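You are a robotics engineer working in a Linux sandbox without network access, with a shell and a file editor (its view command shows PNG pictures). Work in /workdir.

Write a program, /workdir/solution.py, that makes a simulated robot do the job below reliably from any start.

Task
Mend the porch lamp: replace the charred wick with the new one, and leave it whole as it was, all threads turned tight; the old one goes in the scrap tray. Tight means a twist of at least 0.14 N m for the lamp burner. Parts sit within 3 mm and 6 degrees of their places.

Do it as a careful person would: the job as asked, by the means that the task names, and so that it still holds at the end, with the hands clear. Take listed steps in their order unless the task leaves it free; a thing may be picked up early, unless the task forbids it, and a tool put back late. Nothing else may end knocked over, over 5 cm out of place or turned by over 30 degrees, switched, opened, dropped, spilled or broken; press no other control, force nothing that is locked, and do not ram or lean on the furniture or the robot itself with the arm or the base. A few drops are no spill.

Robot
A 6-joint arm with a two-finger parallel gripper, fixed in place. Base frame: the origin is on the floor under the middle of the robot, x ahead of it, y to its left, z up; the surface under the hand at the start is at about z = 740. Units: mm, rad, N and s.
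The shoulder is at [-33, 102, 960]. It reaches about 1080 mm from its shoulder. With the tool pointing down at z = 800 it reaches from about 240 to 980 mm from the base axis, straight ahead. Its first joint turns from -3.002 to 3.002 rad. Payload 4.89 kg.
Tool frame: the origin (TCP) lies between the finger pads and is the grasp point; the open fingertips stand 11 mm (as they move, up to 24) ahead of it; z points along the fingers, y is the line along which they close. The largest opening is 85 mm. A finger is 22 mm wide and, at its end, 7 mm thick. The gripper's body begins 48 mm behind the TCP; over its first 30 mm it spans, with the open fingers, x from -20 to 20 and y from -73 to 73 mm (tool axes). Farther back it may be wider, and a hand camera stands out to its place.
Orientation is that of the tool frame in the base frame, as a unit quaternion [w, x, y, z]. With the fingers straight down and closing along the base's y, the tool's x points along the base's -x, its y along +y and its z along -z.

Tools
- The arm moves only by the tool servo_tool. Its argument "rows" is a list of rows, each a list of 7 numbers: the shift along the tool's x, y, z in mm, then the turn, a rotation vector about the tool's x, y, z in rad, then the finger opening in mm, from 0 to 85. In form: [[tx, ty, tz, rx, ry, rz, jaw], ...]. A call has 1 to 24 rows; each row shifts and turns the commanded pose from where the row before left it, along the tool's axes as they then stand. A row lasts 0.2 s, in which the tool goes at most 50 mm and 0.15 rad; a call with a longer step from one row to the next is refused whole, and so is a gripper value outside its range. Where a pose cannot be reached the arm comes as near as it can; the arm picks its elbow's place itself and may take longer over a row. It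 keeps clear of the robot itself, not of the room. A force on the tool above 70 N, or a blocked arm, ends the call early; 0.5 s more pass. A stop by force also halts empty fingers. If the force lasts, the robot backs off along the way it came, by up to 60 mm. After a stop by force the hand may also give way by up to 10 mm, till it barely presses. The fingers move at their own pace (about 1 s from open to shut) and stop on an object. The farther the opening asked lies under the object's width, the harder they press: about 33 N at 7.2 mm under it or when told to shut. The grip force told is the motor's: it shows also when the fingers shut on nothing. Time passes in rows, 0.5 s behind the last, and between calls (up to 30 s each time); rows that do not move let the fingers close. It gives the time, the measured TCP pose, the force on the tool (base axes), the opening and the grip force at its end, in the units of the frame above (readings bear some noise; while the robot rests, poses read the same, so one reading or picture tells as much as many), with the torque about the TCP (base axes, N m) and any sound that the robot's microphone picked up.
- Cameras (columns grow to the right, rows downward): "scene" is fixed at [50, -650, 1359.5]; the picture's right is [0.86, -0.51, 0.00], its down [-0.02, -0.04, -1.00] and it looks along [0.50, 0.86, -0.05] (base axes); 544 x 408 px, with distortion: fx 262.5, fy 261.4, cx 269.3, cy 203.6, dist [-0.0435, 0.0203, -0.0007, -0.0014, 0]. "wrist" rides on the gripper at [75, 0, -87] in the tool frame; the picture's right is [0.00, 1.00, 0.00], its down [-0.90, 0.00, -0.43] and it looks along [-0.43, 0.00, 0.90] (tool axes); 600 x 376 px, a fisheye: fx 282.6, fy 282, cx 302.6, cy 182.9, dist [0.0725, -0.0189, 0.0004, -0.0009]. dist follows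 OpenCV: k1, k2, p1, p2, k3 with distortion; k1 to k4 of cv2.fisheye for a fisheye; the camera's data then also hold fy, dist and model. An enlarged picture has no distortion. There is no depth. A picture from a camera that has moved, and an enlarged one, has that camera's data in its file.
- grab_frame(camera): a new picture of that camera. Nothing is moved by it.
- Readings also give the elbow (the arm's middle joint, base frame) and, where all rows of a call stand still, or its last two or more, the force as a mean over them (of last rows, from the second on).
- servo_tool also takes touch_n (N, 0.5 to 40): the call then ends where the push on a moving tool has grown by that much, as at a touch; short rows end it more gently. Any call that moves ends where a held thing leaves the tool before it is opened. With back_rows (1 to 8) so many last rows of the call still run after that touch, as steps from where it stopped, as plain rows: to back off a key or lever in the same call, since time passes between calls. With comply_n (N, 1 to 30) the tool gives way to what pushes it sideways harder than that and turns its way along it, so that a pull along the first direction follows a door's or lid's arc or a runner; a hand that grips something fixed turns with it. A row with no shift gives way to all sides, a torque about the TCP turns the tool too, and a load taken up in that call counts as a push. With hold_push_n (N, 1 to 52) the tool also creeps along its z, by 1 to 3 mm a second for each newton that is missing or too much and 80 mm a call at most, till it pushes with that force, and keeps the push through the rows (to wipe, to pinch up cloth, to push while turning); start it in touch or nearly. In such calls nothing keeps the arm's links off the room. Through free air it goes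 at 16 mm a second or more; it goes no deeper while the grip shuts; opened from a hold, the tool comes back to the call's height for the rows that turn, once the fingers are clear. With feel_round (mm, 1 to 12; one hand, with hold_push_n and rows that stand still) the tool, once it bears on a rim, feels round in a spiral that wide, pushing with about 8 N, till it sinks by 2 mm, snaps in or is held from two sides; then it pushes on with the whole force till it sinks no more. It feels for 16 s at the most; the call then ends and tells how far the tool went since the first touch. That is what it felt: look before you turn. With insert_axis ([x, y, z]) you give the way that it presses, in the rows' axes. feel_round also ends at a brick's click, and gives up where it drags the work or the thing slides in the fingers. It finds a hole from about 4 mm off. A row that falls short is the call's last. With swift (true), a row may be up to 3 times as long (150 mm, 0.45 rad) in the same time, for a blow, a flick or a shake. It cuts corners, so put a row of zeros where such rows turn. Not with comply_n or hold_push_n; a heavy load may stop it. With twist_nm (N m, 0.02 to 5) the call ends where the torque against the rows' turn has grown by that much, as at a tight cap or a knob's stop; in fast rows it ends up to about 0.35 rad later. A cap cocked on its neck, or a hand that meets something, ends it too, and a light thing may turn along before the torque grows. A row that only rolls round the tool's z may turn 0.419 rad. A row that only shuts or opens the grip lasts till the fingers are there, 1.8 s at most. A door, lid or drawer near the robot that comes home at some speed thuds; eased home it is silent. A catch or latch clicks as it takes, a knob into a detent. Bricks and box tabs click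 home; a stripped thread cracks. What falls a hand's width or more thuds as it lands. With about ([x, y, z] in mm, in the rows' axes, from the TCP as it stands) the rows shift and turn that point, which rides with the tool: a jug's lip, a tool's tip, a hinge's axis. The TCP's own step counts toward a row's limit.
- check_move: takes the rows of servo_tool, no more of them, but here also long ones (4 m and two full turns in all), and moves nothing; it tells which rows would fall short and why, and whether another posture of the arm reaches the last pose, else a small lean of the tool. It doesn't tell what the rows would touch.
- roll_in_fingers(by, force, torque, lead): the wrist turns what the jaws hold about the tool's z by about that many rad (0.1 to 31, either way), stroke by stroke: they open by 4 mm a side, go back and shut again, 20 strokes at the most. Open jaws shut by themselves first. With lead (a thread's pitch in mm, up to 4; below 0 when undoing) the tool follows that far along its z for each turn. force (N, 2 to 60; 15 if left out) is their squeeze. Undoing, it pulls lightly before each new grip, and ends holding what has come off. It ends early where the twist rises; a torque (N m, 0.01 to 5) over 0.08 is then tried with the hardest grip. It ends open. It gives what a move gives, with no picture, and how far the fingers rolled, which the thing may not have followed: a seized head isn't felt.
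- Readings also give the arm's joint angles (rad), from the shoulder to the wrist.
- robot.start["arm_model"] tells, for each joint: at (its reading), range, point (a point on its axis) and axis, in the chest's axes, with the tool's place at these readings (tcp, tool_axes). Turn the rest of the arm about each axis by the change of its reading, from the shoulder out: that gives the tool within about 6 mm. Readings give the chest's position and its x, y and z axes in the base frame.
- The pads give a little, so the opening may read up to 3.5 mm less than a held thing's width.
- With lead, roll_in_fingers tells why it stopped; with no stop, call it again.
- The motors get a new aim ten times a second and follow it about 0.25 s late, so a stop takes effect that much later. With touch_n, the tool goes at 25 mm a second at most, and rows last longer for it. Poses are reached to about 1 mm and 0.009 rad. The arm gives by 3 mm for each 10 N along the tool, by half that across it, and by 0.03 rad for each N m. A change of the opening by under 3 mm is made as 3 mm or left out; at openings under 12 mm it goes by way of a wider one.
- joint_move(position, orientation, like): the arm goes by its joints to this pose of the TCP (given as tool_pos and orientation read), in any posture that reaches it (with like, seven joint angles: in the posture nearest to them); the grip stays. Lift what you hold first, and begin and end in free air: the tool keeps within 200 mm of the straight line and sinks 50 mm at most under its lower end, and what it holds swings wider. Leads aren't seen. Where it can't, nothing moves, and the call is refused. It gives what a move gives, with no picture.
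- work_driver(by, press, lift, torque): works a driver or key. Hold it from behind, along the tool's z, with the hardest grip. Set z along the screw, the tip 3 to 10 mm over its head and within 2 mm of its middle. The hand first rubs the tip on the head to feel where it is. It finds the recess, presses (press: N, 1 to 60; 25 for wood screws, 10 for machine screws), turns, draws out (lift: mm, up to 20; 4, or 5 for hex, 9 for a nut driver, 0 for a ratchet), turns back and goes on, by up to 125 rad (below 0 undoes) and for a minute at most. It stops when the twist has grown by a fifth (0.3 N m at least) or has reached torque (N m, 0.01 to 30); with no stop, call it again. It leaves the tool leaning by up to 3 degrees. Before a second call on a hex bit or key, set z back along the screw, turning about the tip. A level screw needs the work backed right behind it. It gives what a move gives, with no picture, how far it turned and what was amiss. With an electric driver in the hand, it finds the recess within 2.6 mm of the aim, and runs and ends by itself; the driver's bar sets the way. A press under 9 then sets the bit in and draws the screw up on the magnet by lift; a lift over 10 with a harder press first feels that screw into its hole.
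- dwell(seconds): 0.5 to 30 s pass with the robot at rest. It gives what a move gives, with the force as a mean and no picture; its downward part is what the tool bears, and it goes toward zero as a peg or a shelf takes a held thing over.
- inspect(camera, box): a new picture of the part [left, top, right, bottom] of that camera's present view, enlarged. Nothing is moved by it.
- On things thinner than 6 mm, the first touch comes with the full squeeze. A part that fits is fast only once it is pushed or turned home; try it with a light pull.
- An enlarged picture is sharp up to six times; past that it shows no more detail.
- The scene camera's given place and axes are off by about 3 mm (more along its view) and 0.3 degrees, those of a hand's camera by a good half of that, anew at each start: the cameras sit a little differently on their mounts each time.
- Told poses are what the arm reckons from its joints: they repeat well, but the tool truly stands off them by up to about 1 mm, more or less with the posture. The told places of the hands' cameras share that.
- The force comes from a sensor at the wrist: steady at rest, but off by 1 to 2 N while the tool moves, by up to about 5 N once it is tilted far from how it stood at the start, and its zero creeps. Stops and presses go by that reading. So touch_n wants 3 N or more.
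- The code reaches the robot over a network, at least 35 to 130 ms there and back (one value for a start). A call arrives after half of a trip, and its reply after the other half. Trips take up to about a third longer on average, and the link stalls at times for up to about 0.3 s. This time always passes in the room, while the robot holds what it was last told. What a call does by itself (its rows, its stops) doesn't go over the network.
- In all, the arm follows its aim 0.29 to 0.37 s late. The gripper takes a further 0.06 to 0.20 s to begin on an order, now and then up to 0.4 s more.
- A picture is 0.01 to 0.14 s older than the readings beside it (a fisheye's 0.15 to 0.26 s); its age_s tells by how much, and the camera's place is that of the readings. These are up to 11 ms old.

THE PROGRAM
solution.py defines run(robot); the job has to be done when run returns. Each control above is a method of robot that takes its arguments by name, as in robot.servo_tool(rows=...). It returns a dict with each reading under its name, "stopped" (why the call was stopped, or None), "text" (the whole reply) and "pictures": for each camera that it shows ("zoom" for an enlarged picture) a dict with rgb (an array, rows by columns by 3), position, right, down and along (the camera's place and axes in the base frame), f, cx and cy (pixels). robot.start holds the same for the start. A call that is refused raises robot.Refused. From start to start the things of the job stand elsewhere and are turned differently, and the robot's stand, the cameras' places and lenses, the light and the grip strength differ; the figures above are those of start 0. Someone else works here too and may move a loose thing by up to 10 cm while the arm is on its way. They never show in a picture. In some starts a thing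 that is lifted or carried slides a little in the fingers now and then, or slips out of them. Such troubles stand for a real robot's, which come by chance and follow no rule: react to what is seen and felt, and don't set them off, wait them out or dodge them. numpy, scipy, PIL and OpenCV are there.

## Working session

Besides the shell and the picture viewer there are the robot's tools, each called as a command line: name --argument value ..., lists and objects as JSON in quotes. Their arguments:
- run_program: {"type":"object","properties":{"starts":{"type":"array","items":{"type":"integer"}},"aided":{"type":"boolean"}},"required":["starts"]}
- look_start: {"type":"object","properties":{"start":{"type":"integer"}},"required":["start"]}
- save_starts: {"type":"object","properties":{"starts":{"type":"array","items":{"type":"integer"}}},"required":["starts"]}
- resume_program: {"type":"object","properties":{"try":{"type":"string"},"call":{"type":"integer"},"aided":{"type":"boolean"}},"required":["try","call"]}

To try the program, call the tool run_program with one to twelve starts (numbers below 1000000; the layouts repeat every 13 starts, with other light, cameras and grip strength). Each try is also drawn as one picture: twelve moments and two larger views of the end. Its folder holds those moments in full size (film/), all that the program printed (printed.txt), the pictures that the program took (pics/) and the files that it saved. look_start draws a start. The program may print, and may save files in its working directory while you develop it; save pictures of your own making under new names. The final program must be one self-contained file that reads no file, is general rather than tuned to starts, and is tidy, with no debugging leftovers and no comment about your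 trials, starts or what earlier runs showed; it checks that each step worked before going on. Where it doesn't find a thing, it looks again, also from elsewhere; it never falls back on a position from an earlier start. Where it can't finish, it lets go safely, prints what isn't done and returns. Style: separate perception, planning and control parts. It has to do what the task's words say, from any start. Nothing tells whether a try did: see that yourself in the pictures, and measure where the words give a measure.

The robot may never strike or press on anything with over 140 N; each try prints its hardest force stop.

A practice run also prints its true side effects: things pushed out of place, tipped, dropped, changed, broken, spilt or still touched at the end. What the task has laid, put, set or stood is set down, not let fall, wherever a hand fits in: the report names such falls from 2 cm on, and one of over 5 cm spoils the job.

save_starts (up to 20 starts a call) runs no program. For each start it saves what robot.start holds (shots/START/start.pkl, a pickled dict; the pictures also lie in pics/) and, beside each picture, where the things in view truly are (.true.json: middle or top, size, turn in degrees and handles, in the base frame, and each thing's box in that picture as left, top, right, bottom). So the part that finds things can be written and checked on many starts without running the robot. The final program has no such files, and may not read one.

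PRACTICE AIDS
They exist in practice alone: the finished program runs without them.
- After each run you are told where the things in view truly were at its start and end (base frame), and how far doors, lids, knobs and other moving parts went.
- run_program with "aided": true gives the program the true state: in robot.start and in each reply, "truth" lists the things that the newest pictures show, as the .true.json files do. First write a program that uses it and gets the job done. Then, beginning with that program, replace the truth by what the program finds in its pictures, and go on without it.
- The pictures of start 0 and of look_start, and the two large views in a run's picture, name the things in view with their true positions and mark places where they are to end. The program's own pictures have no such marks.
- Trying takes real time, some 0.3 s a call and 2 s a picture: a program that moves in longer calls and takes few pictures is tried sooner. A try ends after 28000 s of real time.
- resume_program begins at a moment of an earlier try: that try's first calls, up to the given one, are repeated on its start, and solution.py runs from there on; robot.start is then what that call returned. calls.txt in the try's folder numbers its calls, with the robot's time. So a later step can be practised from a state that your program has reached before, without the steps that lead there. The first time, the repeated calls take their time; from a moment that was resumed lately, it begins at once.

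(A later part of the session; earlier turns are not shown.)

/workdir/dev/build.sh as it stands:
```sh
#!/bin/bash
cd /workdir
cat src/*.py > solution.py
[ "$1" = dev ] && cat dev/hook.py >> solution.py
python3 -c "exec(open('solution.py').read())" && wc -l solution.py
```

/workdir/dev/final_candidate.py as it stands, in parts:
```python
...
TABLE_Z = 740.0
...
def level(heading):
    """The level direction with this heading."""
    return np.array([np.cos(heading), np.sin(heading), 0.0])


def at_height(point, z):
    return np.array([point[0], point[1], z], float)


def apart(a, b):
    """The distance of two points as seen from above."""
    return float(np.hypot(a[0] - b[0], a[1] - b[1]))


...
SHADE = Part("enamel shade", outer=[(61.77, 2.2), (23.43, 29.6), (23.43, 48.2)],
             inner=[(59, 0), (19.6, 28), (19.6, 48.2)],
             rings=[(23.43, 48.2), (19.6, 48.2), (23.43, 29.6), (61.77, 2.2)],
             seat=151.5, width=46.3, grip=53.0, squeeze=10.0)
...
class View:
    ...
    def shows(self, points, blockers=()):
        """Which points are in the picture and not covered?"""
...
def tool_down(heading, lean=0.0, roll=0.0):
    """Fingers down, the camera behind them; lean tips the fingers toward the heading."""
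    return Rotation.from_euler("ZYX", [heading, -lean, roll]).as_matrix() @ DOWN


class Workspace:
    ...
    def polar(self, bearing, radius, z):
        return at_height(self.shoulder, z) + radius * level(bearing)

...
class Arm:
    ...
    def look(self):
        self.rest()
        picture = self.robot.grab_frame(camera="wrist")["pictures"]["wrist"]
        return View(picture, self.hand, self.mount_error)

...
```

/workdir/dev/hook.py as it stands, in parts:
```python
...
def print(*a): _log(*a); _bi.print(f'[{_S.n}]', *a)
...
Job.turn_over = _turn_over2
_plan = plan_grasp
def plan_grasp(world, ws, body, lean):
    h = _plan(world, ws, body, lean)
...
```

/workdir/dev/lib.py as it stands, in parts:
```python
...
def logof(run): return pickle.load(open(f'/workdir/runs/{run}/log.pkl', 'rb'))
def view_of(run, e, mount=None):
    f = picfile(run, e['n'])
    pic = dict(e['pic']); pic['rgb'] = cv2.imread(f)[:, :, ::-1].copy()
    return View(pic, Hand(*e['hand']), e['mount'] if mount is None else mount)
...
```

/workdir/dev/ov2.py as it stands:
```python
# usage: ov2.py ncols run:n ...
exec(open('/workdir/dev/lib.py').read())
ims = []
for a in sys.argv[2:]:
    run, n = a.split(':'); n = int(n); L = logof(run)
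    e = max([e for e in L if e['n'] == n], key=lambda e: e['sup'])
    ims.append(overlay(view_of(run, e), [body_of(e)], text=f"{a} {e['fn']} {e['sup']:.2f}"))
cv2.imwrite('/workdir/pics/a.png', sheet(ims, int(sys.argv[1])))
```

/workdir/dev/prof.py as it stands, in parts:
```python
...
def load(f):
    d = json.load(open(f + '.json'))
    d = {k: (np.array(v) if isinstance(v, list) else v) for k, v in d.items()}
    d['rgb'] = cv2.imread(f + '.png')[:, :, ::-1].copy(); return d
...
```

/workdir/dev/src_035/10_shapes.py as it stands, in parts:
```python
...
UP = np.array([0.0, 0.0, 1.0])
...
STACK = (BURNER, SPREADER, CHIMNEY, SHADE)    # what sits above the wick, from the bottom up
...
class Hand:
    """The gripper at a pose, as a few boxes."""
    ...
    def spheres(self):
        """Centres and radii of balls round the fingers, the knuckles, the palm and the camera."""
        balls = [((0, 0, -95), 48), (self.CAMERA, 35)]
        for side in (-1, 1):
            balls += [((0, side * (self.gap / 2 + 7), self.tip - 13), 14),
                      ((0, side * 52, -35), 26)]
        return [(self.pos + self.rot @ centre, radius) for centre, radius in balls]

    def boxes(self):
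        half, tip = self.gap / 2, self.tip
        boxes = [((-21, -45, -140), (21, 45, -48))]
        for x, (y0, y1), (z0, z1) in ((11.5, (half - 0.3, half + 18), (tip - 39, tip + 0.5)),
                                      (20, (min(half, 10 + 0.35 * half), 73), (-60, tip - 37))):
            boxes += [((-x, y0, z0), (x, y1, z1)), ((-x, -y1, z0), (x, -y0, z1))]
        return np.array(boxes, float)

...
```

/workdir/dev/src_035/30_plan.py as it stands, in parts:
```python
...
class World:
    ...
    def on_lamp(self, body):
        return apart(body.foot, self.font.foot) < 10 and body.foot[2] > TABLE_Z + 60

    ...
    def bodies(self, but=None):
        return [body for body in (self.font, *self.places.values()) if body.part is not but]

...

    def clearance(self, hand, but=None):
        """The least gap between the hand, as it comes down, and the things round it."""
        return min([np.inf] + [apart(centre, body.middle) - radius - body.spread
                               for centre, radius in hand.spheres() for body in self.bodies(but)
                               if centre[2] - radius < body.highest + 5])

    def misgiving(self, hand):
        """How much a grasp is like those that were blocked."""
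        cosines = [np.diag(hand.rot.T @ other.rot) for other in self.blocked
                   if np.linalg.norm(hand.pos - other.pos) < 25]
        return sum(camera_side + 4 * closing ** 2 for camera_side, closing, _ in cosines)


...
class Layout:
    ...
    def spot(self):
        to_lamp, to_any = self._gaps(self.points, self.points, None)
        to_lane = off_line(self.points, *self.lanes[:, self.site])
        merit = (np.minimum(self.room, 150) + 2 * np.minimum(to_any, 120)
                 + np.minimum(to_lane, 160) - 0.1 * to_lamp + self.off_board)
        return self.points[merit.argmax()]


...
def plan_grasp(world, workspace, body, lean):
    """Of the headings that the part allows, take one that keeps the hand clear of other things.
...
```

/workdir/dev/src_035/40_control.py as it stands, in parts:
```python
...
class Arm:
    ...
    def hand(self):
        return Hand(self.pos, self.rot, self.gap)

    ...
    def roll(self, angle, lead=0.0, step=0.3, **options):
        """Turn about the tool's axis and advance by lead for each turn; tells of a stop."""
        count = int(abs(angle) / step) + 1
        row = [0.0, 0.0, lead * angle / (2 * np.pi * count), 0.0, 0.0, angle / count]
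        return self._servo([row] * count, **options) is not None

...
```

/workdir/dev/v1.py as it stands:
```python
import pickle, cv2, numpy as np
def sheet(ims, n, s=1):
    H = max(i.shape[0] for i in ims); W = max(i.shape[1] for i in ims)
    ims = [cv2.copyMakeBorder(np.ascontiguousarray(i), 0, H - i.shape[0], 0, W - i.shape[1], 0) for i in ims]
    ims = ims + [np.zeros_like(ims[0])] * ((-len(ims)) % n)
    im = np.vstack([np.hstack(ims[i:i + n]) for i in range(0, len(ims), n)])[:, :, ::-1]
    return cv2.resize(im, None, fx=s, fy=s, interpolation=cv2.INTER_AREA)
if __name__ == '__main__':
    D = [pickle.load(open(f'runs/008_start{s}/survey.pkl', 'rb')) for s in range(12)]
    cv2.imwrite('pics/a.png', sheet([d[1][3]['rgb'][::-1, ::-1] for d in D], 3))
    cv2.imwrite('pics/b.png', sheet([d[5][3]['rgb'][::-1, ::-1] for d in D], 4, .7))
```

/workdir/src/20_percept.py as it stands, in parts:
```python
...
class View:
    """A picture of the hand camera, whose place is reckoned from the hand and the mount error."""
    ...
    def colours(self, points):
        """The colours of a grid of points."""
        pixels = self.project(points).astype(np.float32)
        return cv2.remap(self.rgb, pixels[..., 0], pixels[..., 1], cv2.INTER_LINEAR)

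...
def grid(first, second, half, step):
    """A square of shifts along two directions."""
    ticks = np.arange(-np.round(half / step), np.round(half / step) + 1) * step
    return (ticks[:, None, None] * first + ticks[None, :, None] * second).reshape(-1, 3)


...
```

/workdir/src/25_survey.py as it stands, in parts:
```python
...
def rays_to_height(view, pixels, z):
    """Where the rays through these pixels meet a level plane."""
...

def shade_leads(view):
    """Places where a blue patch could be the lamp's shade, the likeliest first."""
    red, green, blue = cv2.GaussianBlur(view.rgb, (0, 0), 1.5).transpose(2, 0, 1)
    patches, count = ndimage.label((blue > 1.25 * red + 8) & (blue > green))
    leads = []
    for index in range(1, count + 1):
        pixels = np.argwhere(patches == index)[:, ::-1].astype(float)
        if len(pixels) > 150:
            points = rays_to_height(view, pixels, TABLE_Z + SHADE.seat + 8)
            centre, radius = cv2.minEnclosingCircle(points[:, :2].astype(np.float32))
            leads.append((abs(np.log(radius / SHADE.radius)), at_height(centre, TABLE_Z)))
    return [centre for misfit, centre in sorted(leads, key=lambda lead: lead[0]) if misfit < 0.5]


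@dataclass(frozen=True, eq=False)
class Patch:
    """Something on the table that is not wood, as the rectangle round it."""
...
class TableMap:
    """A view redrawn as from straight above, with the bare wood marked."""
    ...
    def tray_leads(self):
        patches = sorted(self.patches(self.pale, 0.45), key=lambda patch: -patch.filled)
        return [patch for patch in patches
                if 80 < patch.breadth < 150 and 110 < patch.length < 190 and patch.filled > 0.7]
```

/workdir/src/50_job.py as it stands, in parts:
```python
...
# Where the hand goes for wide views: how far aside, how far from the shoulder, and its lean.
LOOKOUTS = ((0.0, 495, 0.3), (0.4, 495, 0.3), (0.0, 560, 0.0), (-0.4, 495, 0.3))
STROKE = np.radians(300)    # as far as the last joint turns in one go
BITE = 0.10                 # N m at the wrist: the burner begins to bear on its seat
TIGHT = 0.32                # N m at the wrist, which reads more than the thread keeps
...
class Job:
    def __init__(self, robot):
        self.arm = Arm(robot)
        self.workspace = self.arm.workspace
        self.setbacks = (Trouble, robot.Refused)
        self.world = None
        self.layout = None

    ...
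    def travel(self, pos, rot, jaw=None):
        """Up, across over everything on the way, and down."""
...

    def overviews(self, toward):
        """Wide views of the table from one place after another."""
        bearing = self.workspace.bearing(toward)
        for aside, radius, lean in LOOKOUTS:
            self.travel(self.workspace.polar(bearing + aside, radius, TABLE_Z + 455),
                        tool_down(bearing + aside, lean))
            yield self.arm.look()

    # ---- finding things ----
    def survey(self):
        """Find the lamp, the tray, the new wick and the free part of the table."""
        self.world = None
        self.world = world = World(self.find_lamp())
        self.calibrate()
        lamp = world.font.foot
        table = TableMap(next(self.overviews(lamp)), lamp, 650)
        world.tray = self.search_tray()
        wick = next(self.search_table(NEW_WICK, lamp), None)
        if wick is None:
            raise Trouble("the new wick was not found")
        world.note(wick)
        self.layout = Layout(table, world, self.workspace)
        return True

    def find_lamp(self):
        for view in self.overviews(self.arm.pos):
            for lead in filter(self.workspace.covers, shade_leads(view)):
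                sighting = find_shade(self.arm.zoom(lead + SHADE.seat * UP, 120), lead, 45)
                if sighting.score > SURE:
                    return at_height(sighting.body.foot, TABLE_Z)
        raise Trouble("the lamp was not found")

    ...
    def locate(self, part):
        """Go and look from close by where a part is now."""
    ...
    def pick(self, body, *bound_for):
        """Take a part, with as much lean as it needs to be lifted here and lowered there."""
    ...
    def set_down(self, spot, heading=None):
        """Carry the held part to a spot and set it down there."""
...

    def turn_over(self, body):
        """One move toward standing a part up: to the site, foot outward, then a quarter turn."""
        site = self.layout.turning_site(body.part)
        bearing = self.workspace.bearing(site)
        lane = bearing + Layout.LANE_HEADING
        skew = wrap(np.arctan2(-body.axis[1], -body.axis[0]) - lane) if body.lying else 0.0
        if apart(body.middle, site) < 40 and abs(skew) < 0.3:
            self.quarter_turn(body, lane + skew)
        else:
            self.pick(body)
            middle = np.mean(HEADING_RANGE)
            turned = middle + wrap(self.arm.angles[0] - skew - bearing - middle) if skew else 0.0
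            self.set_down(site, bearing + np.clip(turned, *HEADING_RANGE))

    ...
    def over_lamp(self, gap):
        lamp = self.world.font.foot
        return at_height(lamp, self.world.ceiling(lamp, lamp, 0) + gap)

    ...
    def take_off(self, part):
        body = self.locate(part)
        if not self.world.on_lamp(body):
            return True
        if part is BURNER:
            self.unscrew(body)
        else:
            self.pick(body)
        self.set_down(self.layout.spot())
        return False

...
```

View /workdir/pics/a.png

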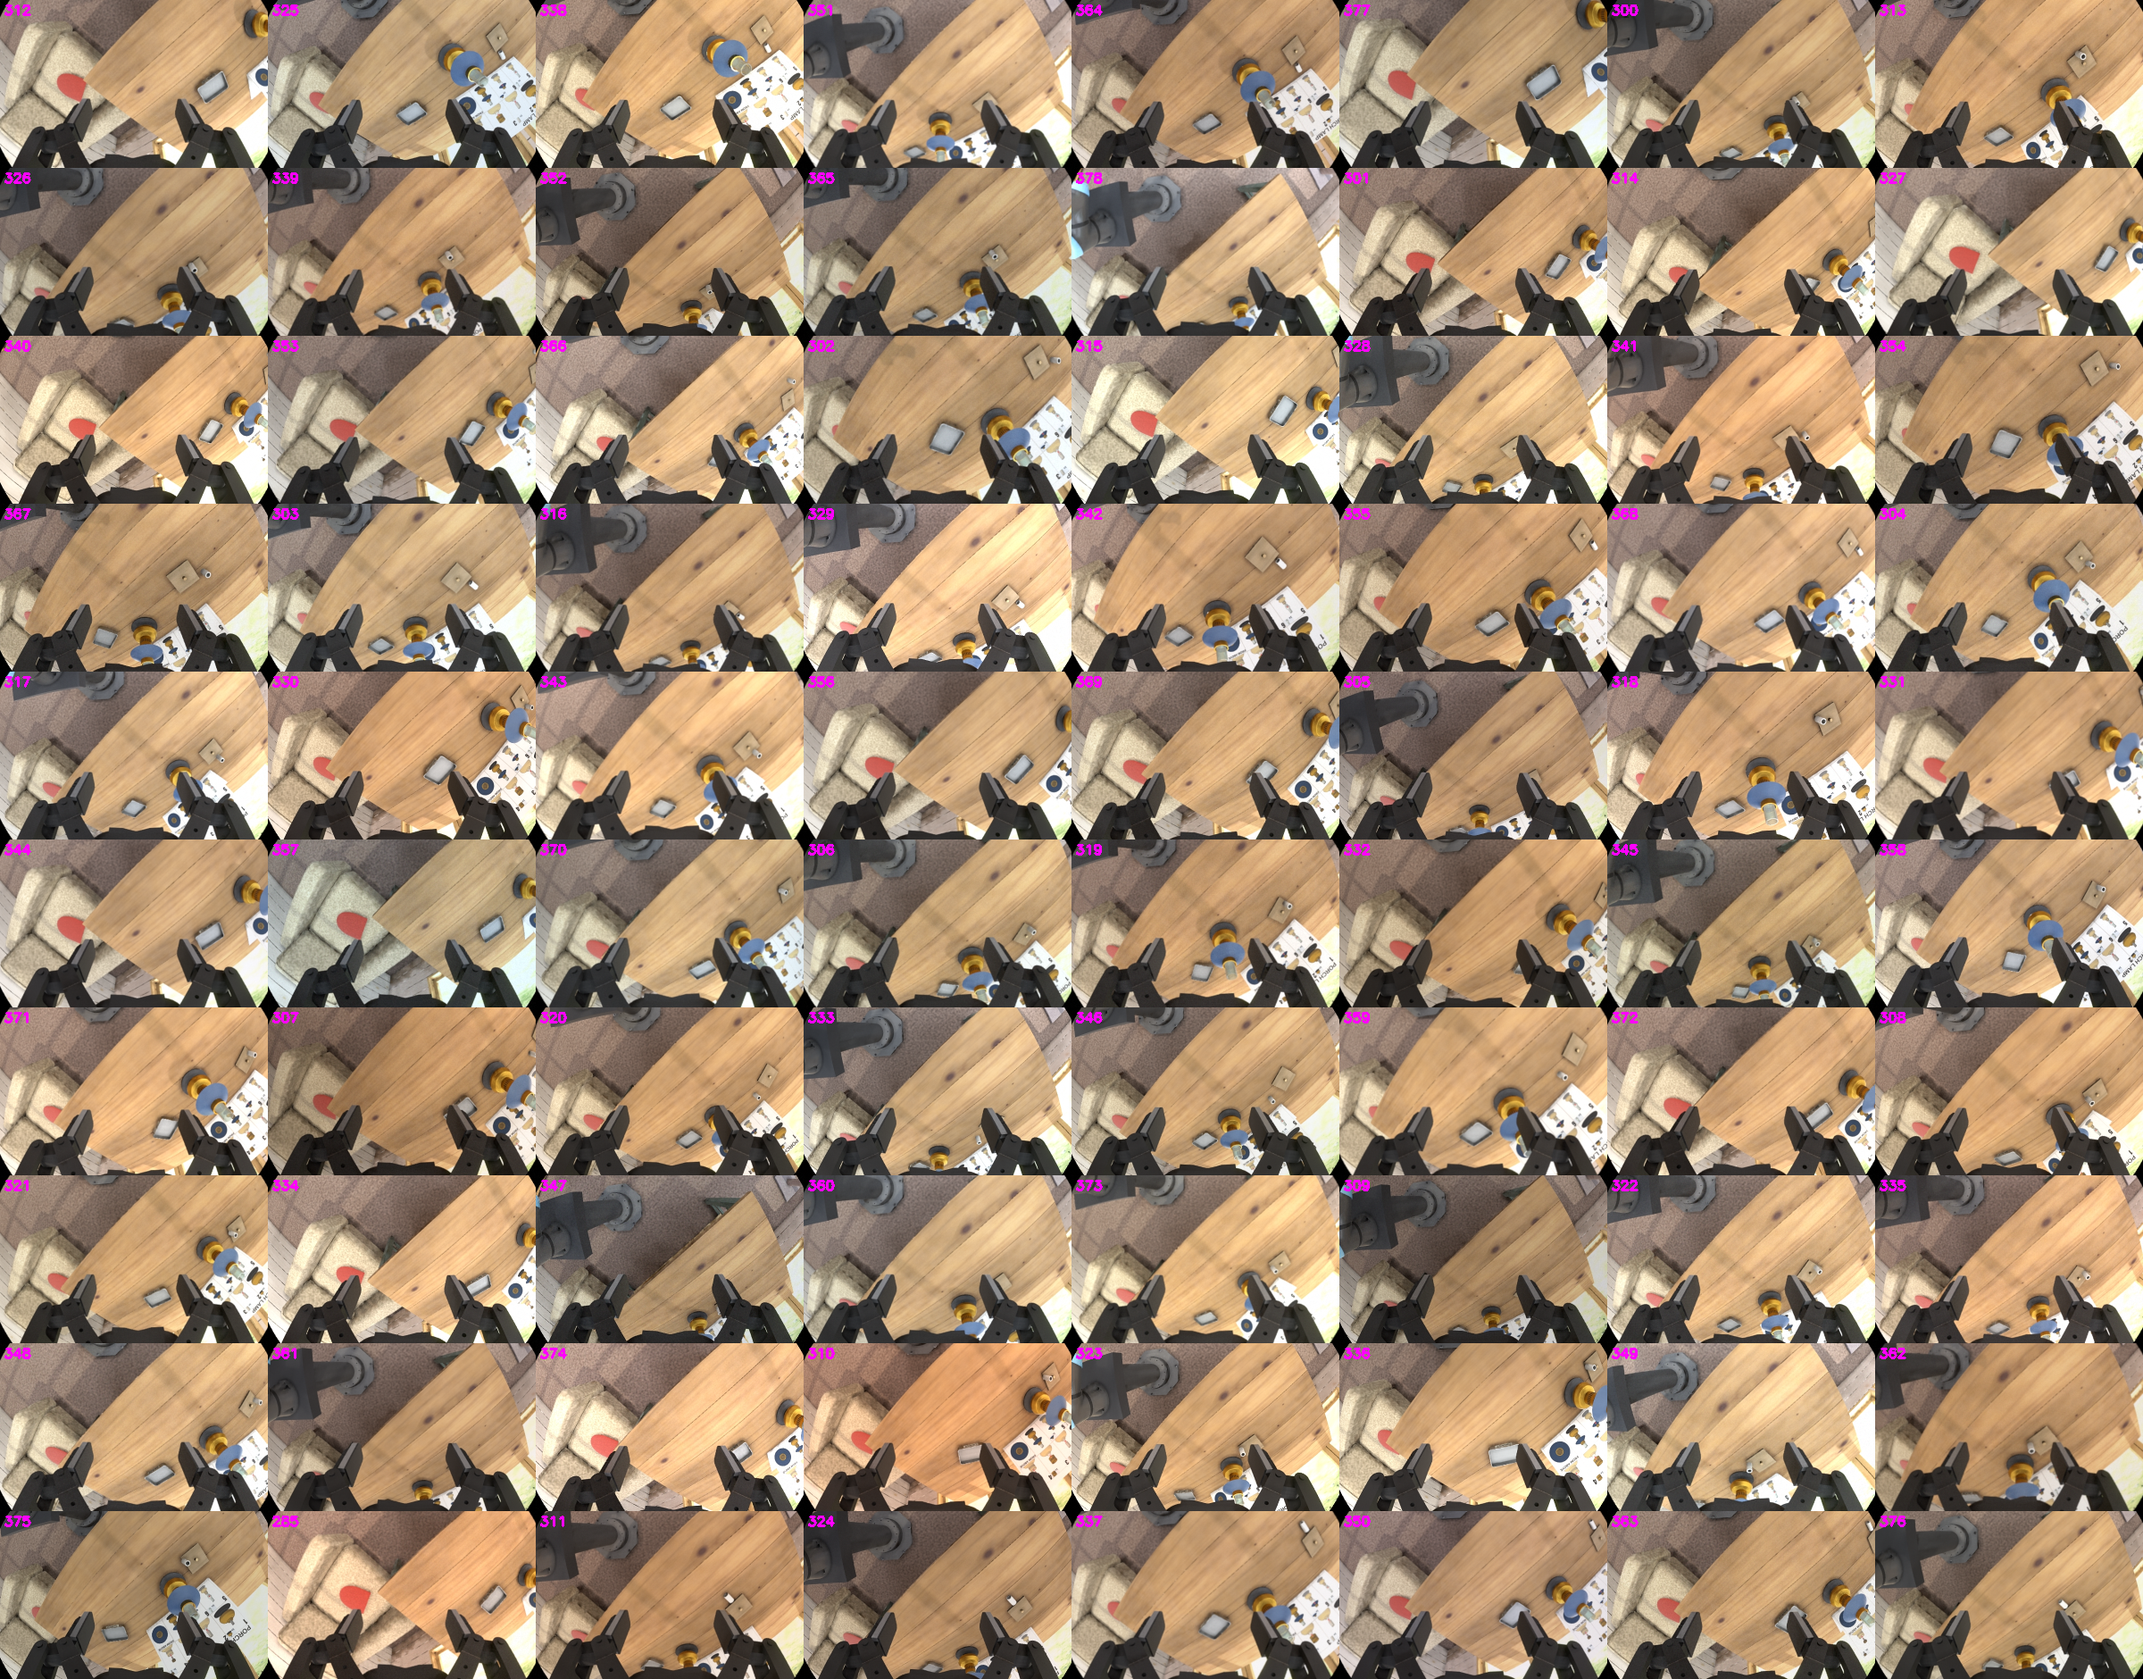

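```bash
cd /workdir && python3 - <<'EOF'
p='src/25_survey.py'
s=open(p).read()
old=s[s.index("def shade_leads(view):"):s.index("@dataclass(frozen=True, eq=False)\nclass Patch:")]
new='''def blue_patches(view):
    """The pixels of each blue patch, at several levels of blueness: the colour cast is unknown."""
    red, green, blue = np.log(cv2.GaussianBlur(view.rgb, (0, 0), 1.5) + 20).transpose(2, 0, 1)
    blueness = blue - (red + green) / 2
    for least in np.arange(-0.1, 0.45, 0.06):
        patches, count = ndimage.label(blueness > least)
        for index in 1 + np.flatnonzero(np.bincount(patches.ravel())[1:] > 150):
            yield np.argwhere(patches == index)[:, ::-1].astype(float)


def shade_leads(view):
    """Places where a blue patch could be the lamp's shade, the likeliest first."""
    discs = []
    for pixels in blue_patches(view):
        points = rays_to_height(view, pixels, TABLE_Z + SHADE.seat + 8)[:, :2].astype(np.float32)
        centre, radius = cv2.minEnclosingCircle(points)
        filled = cv2.contourArea(cv2.convexHull(points)) / (np.pi * radius ** 2)
        discs.append((abs(np.log(radius / SHADE.radius)) + 0.5 * (1 - filled), centre))
    leads = []
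    for misfit, centre in sorted(discs):
        if misfit < 0.7 and all(apart(centre, lead) > 35 for lead in leads):
            leads.append(at_height(centre, TABLE_Z))
    return leads


'''.replace("patches, count = ndimage.label(blueness > least)","patches = ndimage.label(blueness > least)[0]")
s=s.replace(old,new)
open(p,'w').write(s)
p='src/50_job.py'
s=open(p).read()
s=s.replace('''        self.workspace = self.arm.workspace
        self.setbacks''','''        self.workspace = self.arm.workspace
        self.home = self.arm.pos
        self.setbacks''')
s=s.replace('''    def overviews(self, toward):
        """Wide views of the table from one place after another."""
        bearing = self.workspace.bearing(toward)
        for aside, radius, lean in LOOKOUTS:
            self.travel(self.workspace.polar(bearing + aside, radius, TABLE_Z + 455),
                        tool_down(bearing + aside, lean))
            yield self.arm.look()
''','''    def overviews(self, toward, lookouts=LOOKOUTS):
        """Wide views of the table from one place after another."""
        bearing = self.workspace.bearing(toward)
        for aside, radius, lean in lookouts:
            self.travel(self.workspace.polar(bearing + aside, radius, TABLE_Z + 455),
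                        tool_down(bearing + aside, lean))
            yield self.arm.look()
''')
s=s.replace('''LOOKOUTS = ((0.0, 495, 0.3), (0.4, 495, 0.3), (0.0, 560, 0.0), (-0.4, 495, 0.3))
''','''LOOKOUTS = ((0.0, 495, 0.3), (0.4, 495, 0.3), (0.0, 560, 0.0), (-0.4, 495, 0.3))
FAR_LOOKOUTS = ((-0.8, 495, 0.3), (0.8, 495, 0.3))
''')
s=s.replace('''        for view in self.overviews(self.arm.pos):
            for lead in filter(self.workspace.covers, shade_leads(view)):
''','''        for view in self.overviews(self.home, LOOKOUTS + FAR_LOOKOUTS):
            for lead in list(filter(self.workspace.covers, shade_leads(view)))[:4]:
''')
open(p,'w').write(s)
EOF
cat > dev/t27.py <<'EOF'
exec(open('/workdir/dev/lib.py').read())
import os
old={}; exec(open('/workdir/dev/final_candidate.py').read(), old)
V=[]
for r in sorted(glob.glob('/workdir/runs/0[23]*_start*')):
    run=os.path.basename(r)
    if not os.path.exists(r+'/log.pkl') or int(run[:3])<26: continue
    for e in logof(run):
        if e['fn']=='look' and e['n']<30 and e['hand'][0][2]>1180:
            sh=[x for x in e['truth'] or [] if x['name']=='enamel shade']
            if sh:
                try: v=view_of(run,e)
                except Exception: continue
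                c=np.array(sh[0]['centre'],float); ring=c+[0,0,-20]+55*np.array([level(a) for a in np.arange(12)*.52])
                if v.shows(ring).mean()>.7: V.append((run,e['n'],v,c))
print(len(V))
for name,g in (('as is',(1,1,1)),('warm',(1.12,1,.85)),('very warm',(1.25,1,.75)),('cool',(.88,1,1.15)),('green',(.9,1.1,.95)),('bright',(1.4,1.4,1.4)),('dark',(.5,.5,.5))):
    res=[]; t=time.process_time()
    for run,n,v,c in V:
        keep=v.rgb; v.rgb=np.clip(keep*np.float32(g),0,255); row=[]
        for f in (old['shade_leads'],shade_leads):
            L=[l for l in f(v) if 300<np.hypot(*l[:2])<1050]
            k=[i for i,l in enumerate(L) if abs(l-c)[:2].max()<45]
            row+=[k[0] if k else 9,len(L)]
        v.rgb=keep; res.append(row)
    A=np.array(res); print(name,'old missed',(A[:,0]==9).sum(),'| new missed',(A[:,2]>3).sum(),'not first',(A[:,2]>0).sum(),'leads',A[:,3].mean().round(1),'t',round((time.process_time()-t)/len(V),2))
EOF
python3 dev/t27.py
```

```text
Still running in the background as job /tmp/bash_jobs.1000/f30bc761cda7 (pid 11469).
```

```bash
cd /workdir && cat > dev/t28.py <<'EOF'
# colour margins of the table map in the start pictures
exec(open('/workdir/dev/lib.py').read())
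import os
out=[]
for d in glob.glob('/workdir/shots/*'):
    n=int(os.path.basename(d)); st=pickle.load(open(d+'/start.pkl','rb'))
    T=[]
    for c in ('scene','wrist'):
        t=json.load(open(d+f'/pics/000_{c}.true.json')); T+=t if isinstance(t,list) else t.get('things',[])
    rot=Rotation.from_quat(np.roll(st['orientation'],-1)).as_matrix()
    v=View(st['pictures']['wrist'],Hand(np.array(st['tool_pos']),rot,85.),np.zeros(3))
    tray=[x for x in T if x['name']=='scrap tray']; 
    if not tray: continue
    c=np.array(tray[0].get('centre',tray[0].get('top')),float); c[2]=744
    lamp=np.array([x for x in T if x['name']=='enamel shade'][0]['centre'],float)
    P=c+grid(*np.eye(3)[:2],24,6); W=at_height(lamp*.72,740)+grid(*np.eye(3)[:2],60,10)
    if v.shows(P).mean()<.9 or v.shows(W).mean()<.5: continue
    col=lambda Q:np.median(v.colours(Q[v.shows(Q)][None])[0],axis=0)
    a,w=col(P),col(W); tint=lambda x:(x[1]-x[2])/(x[1]+x[2]+10)
    tm=TableMap(v,lamp,650); L=tm.tray_leads()
    out.append((tint(a)/tint(w),n,tint(w),tint(a),tint(w)-tint(a),w.round(),a.round(),[round(apart(l.centre,c)) for l in L]))
for o in sorted(out,key=lambda o:o[0]): print('ratio %.2f start %d wood %.3f tray %.3f diff %.3f'%o[:5],*o[5:])
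EOF
python3 dev/t28.py
```

```text
ratio -0.09 start 302 wood 0.140 tray -0.013 diff 0.154 [194. 157. 117.] [181. 187. 192.] [7]
ratio -0.01 start 336 wood 0.158 tray -0.001 diff 0.159 [196. 155. 111.] [219. 221. 222.] [19]
ratio 0.00 start 354 wood 0.155 tray 0.001 diff 0.154 [191. 149. 108.] [179. 178. 178.] [5]
```

```bash
cd /workdir && cat /tmp/bash_jobs.1000/f30bc761cda7/stdout; kill -- -$(cat /tmp/bash_jobs.1000/f30bc761cda7/pid); python3 -c "
import json
for n in (310,357):
  for c in ('scene','wrist'):
    t=json.load(open(f'shots/{n}/pics/000_{c}.true.json')); print(n,c,[(x['name'],x.get('centre'),x.get('top')) for x in (t if isinstance(t,list) else t['things'])])
"; python3 - <<'EOF'
exec(open('/workdir/dev/lib.py').read())
run='036_start285'
e=[e for e in logof(run) if e['fn']=='look' and e['n']==6][0]; v=view_of(run,e)
t=time.process_time(); P=list(blue_patches(v)); print(len(P),sum(map(len,P)),time.process_time()-t)
t=time.process_time(); print(np.round(shade_leads(v)),time.process_time()-t)
EOF
```

```text
310 scene [('lamp font', [460.0, 626.0, 798.0], None), ('new wick', [346.0, 661.0, 770.0], None), ('glass chimney', [460.0, 626.0, 920.0], None), ('enamel shade', [460.0, 626.0, 916.0], None), ('lamp burner', [460.0, 626.0, 841.0], None), ('scrap tray inside', None, [741.0, 345.0, 744.0])]
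310 wrist [('lamp font', [460.0, 626.0, 798.0], None), ('new wick', [346.0, 661.0, 770.0], None), ('glass chimney', [460.0, 626.0, 920.0], None), ('enamel shade', [460.0, 626.0, 916.0], None), ('lamp burner', [460.0, 626.0, 841.0], None), ('scrap tray inside', None, [741.0, 345.0, 744.0])]
357 scene [('lamp font', [564.0, 606.0, 798.0], None), ('new wick', [341.0, 808.0, 770.0], None), ('glass chimney', [564.0, 606.0, 920.0], None), ('enamel shade', [564.0, 606.0, 916.0], None), ('lamp burner', [564.0, 606.0, 841.0], None), ('charred wick', [564.0, 606.0, 839.0], None), ('scrap tray inside', None, [790.0, 467.0, 744.0])]
357 wrist [('lamp font', [564.0, 606.0, 798.0], None), ('new wick', [341.0, 808.0, 770.0], None), ('glass chimney', [564.0, 606.0, 920.0], None), ('enamel shade', [564.0, 606.0, 916.0], None), ('lamp burner', [564.0, 606.0, 841.0], None), ('charred wick', [564.0, 606.0, 839.0], None), ('scrap tray inside', None, [790.0, 467.0, 744.0])]
21 37874 0.028071484000000035
[[1143.  731.  740.]
 [ 610.  605.  740.]
 [ 641.  330.  740.]
 [ 922.  548.  740.]] 0.10776496600000007
```

```bash
cd /workdir && python3 - <<'EOF'
s=open('dev/t27.py').read()
s=s.replace("int(run[:3])<26","int(run[:3])<30").replace("print(len(V))","V=V[::2]; print(len(V),flush=True)").replace("len(V),2))","len(V),2),flush=True)")
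open('dev/t27.py','w').write(s)
s=open('dev/t28.py').read()
s=s.replace("x['name']=='scrap tray'","x['name']=='scrap tray inside'").replace("tray[0].get('centre',tray[0].get('top'))","tray[0]['top']")
open('dev/t28.py','w').write(s)
EOF
(OMP_NUM_THREADS=1 timeout 500 python3 dev/t27.py > /tmp/t27.txt 2>&1 &); OMP_NUM_THREADS=1 timeout 400 python3 dev/t28.py; sleep 20; cat /tmp/t27.txt
```

```text
ratio -0.25 start 357 wood 0.126 tray -0.032 diff 0.157 [188. 164. 126.] [175. 192. 205.] [6]
ratio -0.19 start 325 wood 0.134 tray -0.025 diff 0.159 [187. 157. 119.] [177. 188. 198.] [7]
ratio -0.11 start 344 wood 0.138 tray -0.016 diff 0.154 [200. 160. 120.] [188. 193. 199.] [10]
ratio -0.11 start 353 wood 0.139 tray -0.015 diff 0.154 [203. 165. 124.] [194. 202. 208.] [13]
ratio -0.11 start 358 wood 0.146 tray -0.016 diff 0.162 [200. 160. 118.] [188. 192. 199.] [4]
ratio -0.11 start 368 wood 0.135 tray -0.014 diff 0.149 [225. 180. 136.] [204. 208. 214.] [9]
ratio -0.10 start 317 wood 0.142 tray -0.015 diff 0.157 [210. 171. 127.] [186. 192. 198.] [11]
ratio -0.09 start 302 wood 0.140 tray -0.013 diff 0.154 [194. 157. 117.] [181. 187. 192.] [7]
ratio -0.09 start 356 wood 0.143 tray -0.012 diff 0.156 [200. 161. 119.] [192. 197. 203.] [12]
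ratio -0.08 start 303 wood 0.139 tray -0.011 diff 0.150 [205. 169. 127.] [170. 177. 181.] [23]
ratio -0.07 start 1 wood 0.146 tray -0.011 diff 0.157 [186. 148. 109.] [183. 186. 191.] []
ratio -0.07 start 315 wood 0.144 tray -0.010 diff 0.154 [229. 188. 140.] [212. 221. 226.] [9]
ratio -0.05 start 327 wood 0.147 tray -0.008 diff 0.155 [216. 176. 130.] [195. 201. 204.] [15]
ratio -0.05 start 11 wood 0.150 tray -0.007 diff 0.158 [197. 157. 114.] [181. 184. 187.] [9]
ratio -0.04 start 6 wood 0.149 tray -0.006 diff 0.155 [217. 172. 126.] [199. 201. 203.] [9]
ratio -0.04 start 364 wood 0.157 tray -0.006 diff 0.163 [177. 139. 100.] [171. 170. 173.] [13]
ratio -0.03 start 348 wood 0.150 tray -0.005 diff 0.155 [212. 171. 125.] [190. 193. 195.] [14]
ratio -0.03 start 337 wood 0.151 tray -0.004 diff 0.155 [204. 160. 116.] [188. 188. 190.] [10]
ratio -0.02 start 318 wood 0.150 tray -0.003 diff 0.153 [207. 162. 118.] [193. 193. 194.] [16]
ratio -0.02 start 304 wood 0.157 tray -0.003 diff 0.160 [198. 158. 114.] [182. 183. 184.] [12]
ratio -0.01 start 342 wood 0.154 tray -0.002 diff 0.156 [208. 163. 118.] [177. 176. 177.] []
ratio -0.01 start 367 wood 0.155 tray -0.001 diff 0.156 [184. 148. 107.] [158. 160. 161.] []
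ratio -0.01 start 336 wood 0.158 tray -0.001 diff 0.159 [196. 155. 111.] [219. 221. 222.] [19]
ratio -0.01 start 0 wood 0.162 tray -0.001 diff 0.162 [196. 154. 110.] [180. 178. 179.] [10]
ratio -0.00 start 375 wood 0.153 tray -0.001 diff 0.154 [168. 135.  98.] [147. 150. 150.] [7]
ratio -0.00 start 301 wood 0.153 tray -0.000 diff 0.154 [203. 160. 116.] [189. 189. 189.] [13]
ratio 0.00 start 8 wood 0.155 tray 0.001 diff 0.154 [254. 231. 168.] [254. 254. 254.] [16]
ratio 0.00 start 354 wood 0.155 tray 0.001 diff 0.154 [191. 149. 108.] [179. 178. 178.] [5]
ratio 0.01 start 346 wood 0.158 tray 0.002 diff 0.156 [200. 159. 114.] [184. 187. 186.] [12]
ratio 0.01 start 359 wood 0.164 tray 0.002 diff 0.162 [208. 165. 117.] [197. 197. 196.] [11]
ratio 0.02 start 319 wood 0.164 tray 0.003 diff 0.161 [189. 149. 105.] [185. 184. 183.] [4]
ratio 0.02 start 355 wood 0.154 tray 0.003 diff 0.151 [206. 160. 116.] [183. 181. 180.] [8]
ratio 0.02 start 372 wood 0.159 tray 0.004 diff 0.155 [217. 170. 122.] [199. 198. 196.] [30]
ratio 0.03 start 343 wood 0.159 tray 0.005 diff 0.154 [229. 180. 129.] [204. 204. 202.] [7]
ratio 0.03 start 371 wood 0.164 tray 0.005 diff 0.159 [215. 168. 119.] [214. 212. 210.] [14]
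ratio 0.03 start 330 wood 0.165 tray 0.006 diff 0.159 [212. 162. 115.] [209. 204. 202.] [6]
ratio 0.05 start 313 wood 0.163 tray 0.009 diff 0.154 [205. 159. 113.] [184. 182. 179.] [15]
ratio 0.06 start 321 wood 0.167 tray 0.011 diff 0.157 [203. 161. 113.] [188. 189. 185.] [5]
ratio 0.06 start 340 wood 0.164 tray 0.011 diff 0.153 [223. 175. 124.] [222. 220. 216.] [7]
ratio 0.07 start 320 wood 0.168 tray 0.012 diff 0.156 [207. 160. 113.] [183. 179. 175.] [11]
ratio 0.07 start 338 wood 0.170 tray 0.012 diff 0.158 [210. 166. 116.] [209. 210. 205.] [5]
ratio 0.08 start 373 wood 0.169 tray 0.013 diff 0.156 [225. 180. 126.] [200. 203. 197.] []
ratio 0.13 start 285 wood 0.175 tray 0.022 diff 0.152 [235. 171. 119.] [208. 194. 185.] [13]
ratio 0.17 start 310 wood 0.187 tray 0.032 diff 0.155 [226. 160. 108.] [206. 185. 173.] [12]
69
as is old missed 2 | new missed 0 not first 4 leads 4.1 t 0.38
```

```bash
sleep 170; cat /tmp/t27.txt; cd /workdir; grep -n "GRASP flame\|find_fallen flame\|set_down\|^Setback\|FLY" runs/036_start293/log.txt | cut -c1-200; python3 dev/ov2.py 3 $(python3 - <<'EOF'
import pickle
L=pickle.load(open('/workdir/runs/036_start293/log.pkl','rb'))
print(*[f"036_start293:{e['n']}" for e in L if e['fn']=='find_fallen' and e['part']=='flame spreader' and e['sup']>.6][:3])
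EOF
)
```

```text
69
as is old missed 2 | new missed 0 not first 4 leads 4.1 t 0.38
warm old missed 69 | new missed 0 not first 1 leads 1.7 t 0.03
very warm old missed 69 | new missed 14 not first 14 leads 1.3 t 0.02
65:# set_down [569.97 368.8  740.  ]
96:# set_down [729.97 278.8  740.  ]
126:# set_down [779.97 138.8  740.  ]
128:FLY flame spreader 0.05 foot 885.6459110432365
132:Setback: the flame spreader slipped out of the fingers.
138:  * find_fallen flame spreader mid [578.15 450.68 753.43] foot_z 753.5 ax [-0.76, -0.65, -0.001] sup 0.14 view 0.89 (0.9s)  
142:  * find_fallen flame spreader mid [585.63 432.   753.37] foot_z 753.4 ax [-0.286, -0.958, 0.001] sup 0.30 view 0.99 (2.2s)  TRUE [751.0, 328.0, 751.0] yaw 10.0 tilt 69
155:  * find_fallen flame spreader mid [752.37 329.86 750.53] foot_z 743.5 ax [0.258, 0.901, 0.35] sup 0.58 view 1.00 (2.6s)  TRUE [751.0, 328.0, 751.0] yaw 10.0 tilt 69
159:  * find_fallen flame spreader mid [815.99  96.45 750.46] foot_z 743.5 ax [-0.704, 0.618, 0.35] sup 0.40 view 1.00 (2.3s)  TRUE [751.0, 328.0, 751.0] yaw 10.0 tilt 69
163:  * find_fallen flame spreader mid [368.75 873.51 753.27] foot_z 753.3 ax [-0.997, 0.08, 0.001] sup 0.65 view 0.53 (2.2s)  TRUE [751.0, 328.0, 751.0] yaw 10.0 tilt 69
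167:  * find_fallen flame spreader mid [155.08 628.43 750.47] foot_z 743.4 ax [0.627, -0.695, 0.351] sup 0.42 view 1.00 (2.5s)  TRUE [751.0, 328.0, 751.0] yaw 10.0 tilt 69
171:  * find_fallen flame spreader mid [155.15 635.33 750.47] foot_z 743.5 ax [0.346, -0.87, 0.35] sup 0.38 view 1.00 (2.2s)  TRUE [751.0, 328.0, 751.0] yaw 10.0 tilt 69
175:  * find_fallen flame spreader mid [300.04 885.07 750.46] foot_z 743.5 ax [0.482, -0.803, 0.35] sup 0.19 view 1.00 (2.1s)  TRUE [751.0, 328.0, 751.0] yaw 10.0 tilt 69
179:  * find_fallen flame spreader mid [753.72 514.07 750.48] foot_z 743.5 ax [-0.936, 0.032, 0.35] sup 0.26 view 1.00 (2.2s)  TRUE [751.0, 328.0, 751.0] yaw 10.0 tilt 69
184:  * find_fallen flame spreader mid [380.82 874.52 750.4 ] foot_z 743.4 ax [0.172, -0.921, 0.35] sup 0.38 view 0.44 (0.7s)  TRUE [751.0, 328.0, 751.0] yaw 10.0 tilt 69
190:  * find_fallen flame spreader mid [751.21 327.68 750.28] foot_z 743.2 ax [0.248, 0.902, 0.354] sup 0.82 view 1.00 (0.9s)  TRUE [751.0, 328.0, 751.0] yaw 10.0 tilt 69
247:# set_down [779.97 138.8  740.  ]
249:FLY burner 0.05 foot 885.3444332909743
254:Setback: the burner slipped out of the fingers.
376:FLY charred wick 0.05 foot 866.033442913199
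380:Setback: the charred wick slipped out of the fingers.
428:# set_down [777.51 478.83 744.  ]
508:# set_down [249.97 558.8  740.  ] 
630:  * find_fallen flame spreader mid [751.46 327.68 750.22] foot_z 743.1 ax [0.249, 0.901, 0.354] sup 0.83 view 1.00 (0.8s)  TRUE [751.0, 328.0, 751.0] yaw 10.0 tilt 69
633:GRASP flame spreader sidewise clear -10 from lamp 335
637:Setback: something is in the way of the flame spreader.
644:  * find_fallen flame spreader mid [751.21 327.63 750.29] foot_z 743.2 ax [0.249, 0.902, 0.354] sup 0.81 view 1.00 (1.0s)  TRUE [751.0, 328.0, 751.0] yaw 10.0 tilt 69
647:GRASP flame spreader endwise clear -47 from lamp 335
650:Setback: something is in the way of the flame spreader.
657:  * find_fallen flame spreader mid [751.09 327.55 750.24] foot_z 743.2 ax [0.248, 0.902, 0.354] sup 0.82 view 1.00 (0.8s)  TRUE [751.0, 328.0, 751.0] yaw 10.0 tilt 69
660:GRASP flame spreader sidewise clear -10 from lamp 335
664:Setback: something is in the way of the flame spreader.
671:  * find_fallen flame spreader mid [751.55 327.76 750.32] foot_z 743.3 ax [0.25, 0.901, 0.353] sup 0.80 view 1.00 (0.9s)  TRUE [751.0, 328.0, 751.0] yaw 10.0 tilt 69
674:GRASP flame spreader endwise clear -47 from lamp 335
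677:Setback: something is in the way of the flame spreader.
684:  * find_fallen flame spreader mid [751.32 327.86 750.28] foot_z 743.2 ax [0.248, 0.902, 0.354] sup 0.81 view 1.00 (0.8s)  TRUE [751.0, 328.0, 751.0] yaw 10.0 tilt 69
687:GRASP flame spreader sidewise clear -51 from lamp 335
691:Setback: something is in the way of the flame spreader.
698:  * find_fallen flame spreader mid [751.3  327.71 750.22] foot_z 743.1 ax [0.249, 0.902, 0.354] sup 0.80 view 1.00 (0.9s)  TRUE [751.0, 328.0, 751.0] yaw 10.0 tilt 69
701:GRASP flame spreader endwise clear -47 from lamp 335
704:Setback: something is in the way of the flame spreader.
```

View /workdir/pics/a.png

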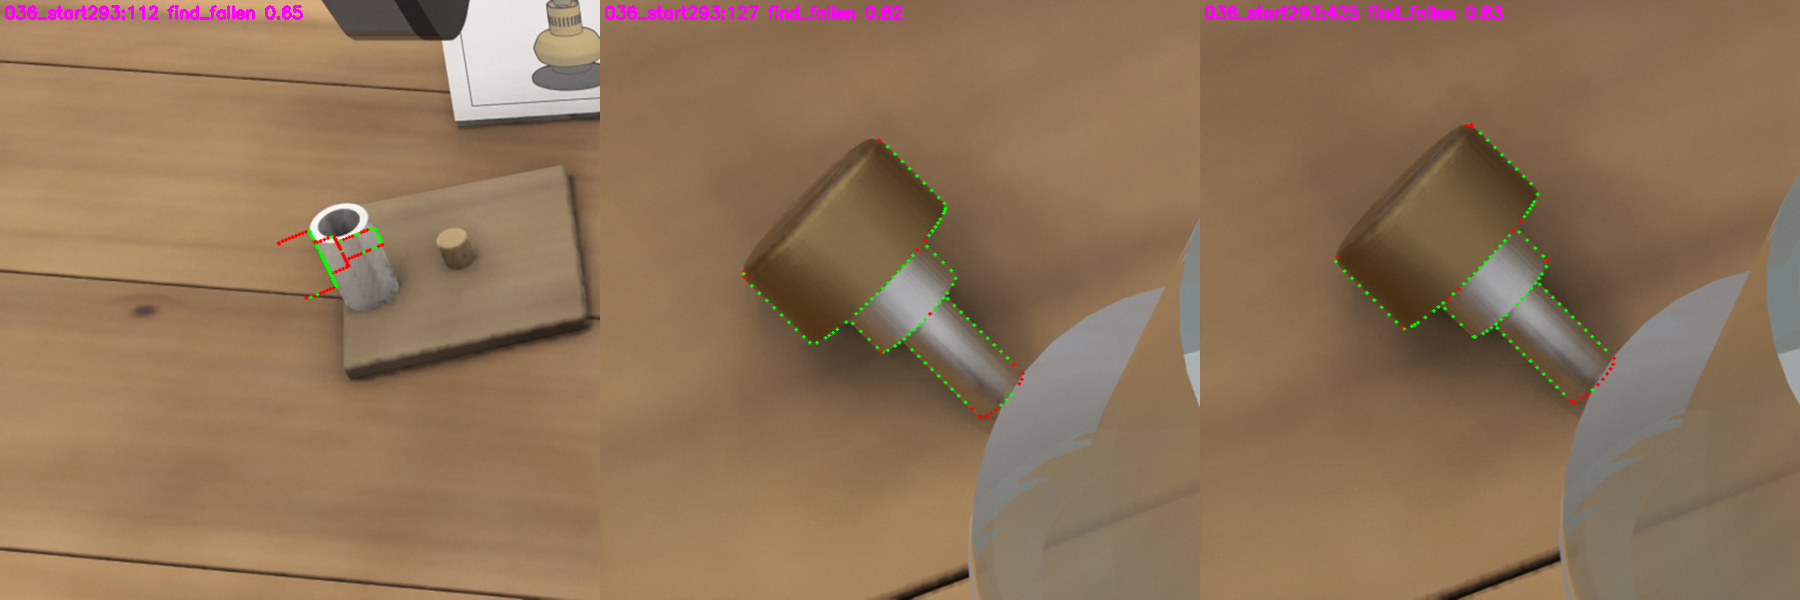

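```bash
cd /workdir && pkill -f t27.py; python3 - <<'EOF'
p='src/25_survey.py'
s=open(p).read()
old=s[s.index("    for least in np.arange(-0.1"):s.index("def shade_leads(view):")]
new='''    for least in np.arange(-0.22, 0.45, 0.06):
        patches = ndimage.label(blueness > least)[0]
        for index, size in enumerate(np.bincount(patches.ravel())):
            if index and 150 < size < 20000:
                yield np.argwhere(patches == index)[:, ::-1].astype(float)


'''
s=s.replace(old,new)
open(p,'w').write(s)

p='src/30_plan.py'
s=open(p).read()
old=s[s.index("    def clearance(self, hand, but=None):"):s.index("    def misgiving(self, hand):")]
new='''    def clearance(self, hand, but=None):
        return min(hand.clearance(body) for body in self.bodies(but))

    def crowding(self, hand, body):
        """The waiting parts that stand taller than this body and in the way of the hand."""
        return [other for other in self.bodies(body.part)
                if other.part in STACK and other.upright and not self.on_lamp(other)
                and other.highest > body.highest and hand.clearance(other) < 0]

'''
s=s.replace(old,new)
open(p,'w').write(s)

p='src/10_shapes.py'
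s=open(p).read()
s=s.replace('''    def boxes(self):
        half, tip''','''    def clearance(self, body):
        """The least gap between the hand, as it comes down, and a body."""
        return min([np.inf] + [apart(centre, body.middle) - radius - body.spread
                               for centre, radius in self.spheres()
                               if centre[2] - radius < body.highest + 5])

    def boxes(self):
        half, tip''')
open(p,'w').write(s)

p='src/50_job.py'
s=open(p).read()
s=s.replace('''    def turn_over(self, body):''','''    def make_room(self, body):
        """Move aside a part that leaves no room to take this one; tells whether there was one."""
        crowding = self.world.crowding(plan_grasp(self.world, self.workspace, body, 0.0), body)
        if crowding:
            self.pick(self.locate(crowding[0].part))
            self.set_down(self.layout.spot())
        return bool(crowding)

    def turn_over(self, body):''')
s=s.replace('''            body = self.locate(part)
        self.pick(body, world.tray.centre + 50 * UP)''','''            body = self.locate(part)
        if self.make_room(body):
            return False
        self.pick(body, world.tray.centre + 50 * UP)''')
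s=s.replace('''            return True
        if body.upright:
            self.pick(body, self.over_lamp(20))''','''            return True
        if self.make_room(body):
            return False
        if body.upright:
            self.pick(body, self.over_lamp(20))''')
open(p,'w').write(s)
p='dev/hook.py'
s=open(p).read()
s=s.replace("_plan = plan_grasp\n","""_make_room = Job.make_room
def _make_room2(self, body):
    r = _make_room(self, body)
    if r: print('MADE ROOM for', body.part.name)
    return r
Job.make_room = _make_room2
_plan = plan_grasp
""")
open(p,'w').write(s)
EOF
sh dev/build.sh; OMP_NUM_THREADS=1 timeout 500 python3 dev/t27.py
```

```text
1640 solution.py
69
as is old missed 2 | new missed 0 not first 12 leads 5.4 t 0.3
warm old missed 69 | new missed 0 not first 1 leads 3.4 t 0.17
very warm old missed 69 | new missed 0 not first 0 leads 1.6 t 0.03
cool old missed 10 | new missed 3 not first 23 leads 8.8 t 0.3
green old missed 0 | new missed 0 not first 9 leads 5.7 t 0.32
bright old missed 2 | new missed 0 not first 13 leads 7.9 t 0.23
dark old missed 9 | new missed 1 not first 12 leads 5.7 t 0.28
```

```bash
cd /workdir && python3 - <<'EOF'
p='src/25_survey.py'
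s=open(p).read()
old=s[s.index("def blue_patches(view):"):s.index("@dataclass(frozen=True, eq=False)\nclass Patch:")]
new='''def blue_patches(view):
    """Patches at several levels of blueness, since the colour cast is not known."""
    red, green, blue = np.log(cv2.GaussianBlur(view.rgb, (0, 0), 1.5) + 20).transpose(2, 0, 1)
    for blueness in np.arange(-0.22, 0.45, 0.06):
        patches = ndimage.label(blue - (red + green) / 2 > blueness)[0]
        for index, size in enumerate(np.bincount(patches.ravel())):
            if index and 150 < size < 20000:
                yield blueness, np.argwhere(patches == index)[:, ::-1].astype(float)


def shade_leads(view):
    """Places where a blue patch could be the lamp's shade, the bluest and roundest first."""
    discs, leads = [], []
    for blueness, pixels in blue_patches(view):
        points = rays_to_height(view, pixels, TABLE_Z + SHADE.seat + 8)[:, :2].astype(np.float32)
        centre, radius = cv2.minEnclosingCircle(points)
        filled = cv2.contourArea(cv2.convexHull(points)) / (np.pi * radius ** 2)
        misfit = abs(np.log(radius / SHADE.radius)) + 0.5 * (1 - filled)
        if misfit < 0.7:
            discs.append((misfit - 0.6 * blueness, centre))
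    for _, centre in sorted(discs):
        if all(apart(centre, lead) > 35 for lead in leads):
            leads.append(at_height(centre, TABLE_Z))
    return leads


'''
s=s.replace(old,new)
open(p,'w').write(s)
EOF
sh dev/build.sh; OMP_NUM_THREADS=1 timeout 500 python3 dev/t27.py; sh dev/build.sh dev
```

```text
1640 solution.py
69
as is old missed 2 | new missed 0 not first 2 leads 5.4 t 0.3
warm old missed 69 | new missed 0 not first 1 leads 3.4 t 0.17
very warm old missed 69 | new missed 0 not first 1 leads 1.6 t 0.03
cool old missed 10 | new missed 0 not first 2 leads 8.8 t 0.3
green old missed 0 | new missed 0 not first 2 leads 5.7 t 0.32
bright old missed 2 | new missed 0 not first 1 leads 7.9 t 0.23
dark old missed 9 | new missed 0 not first 2 leads 5.7 t 0.28
1780 solution.py
```

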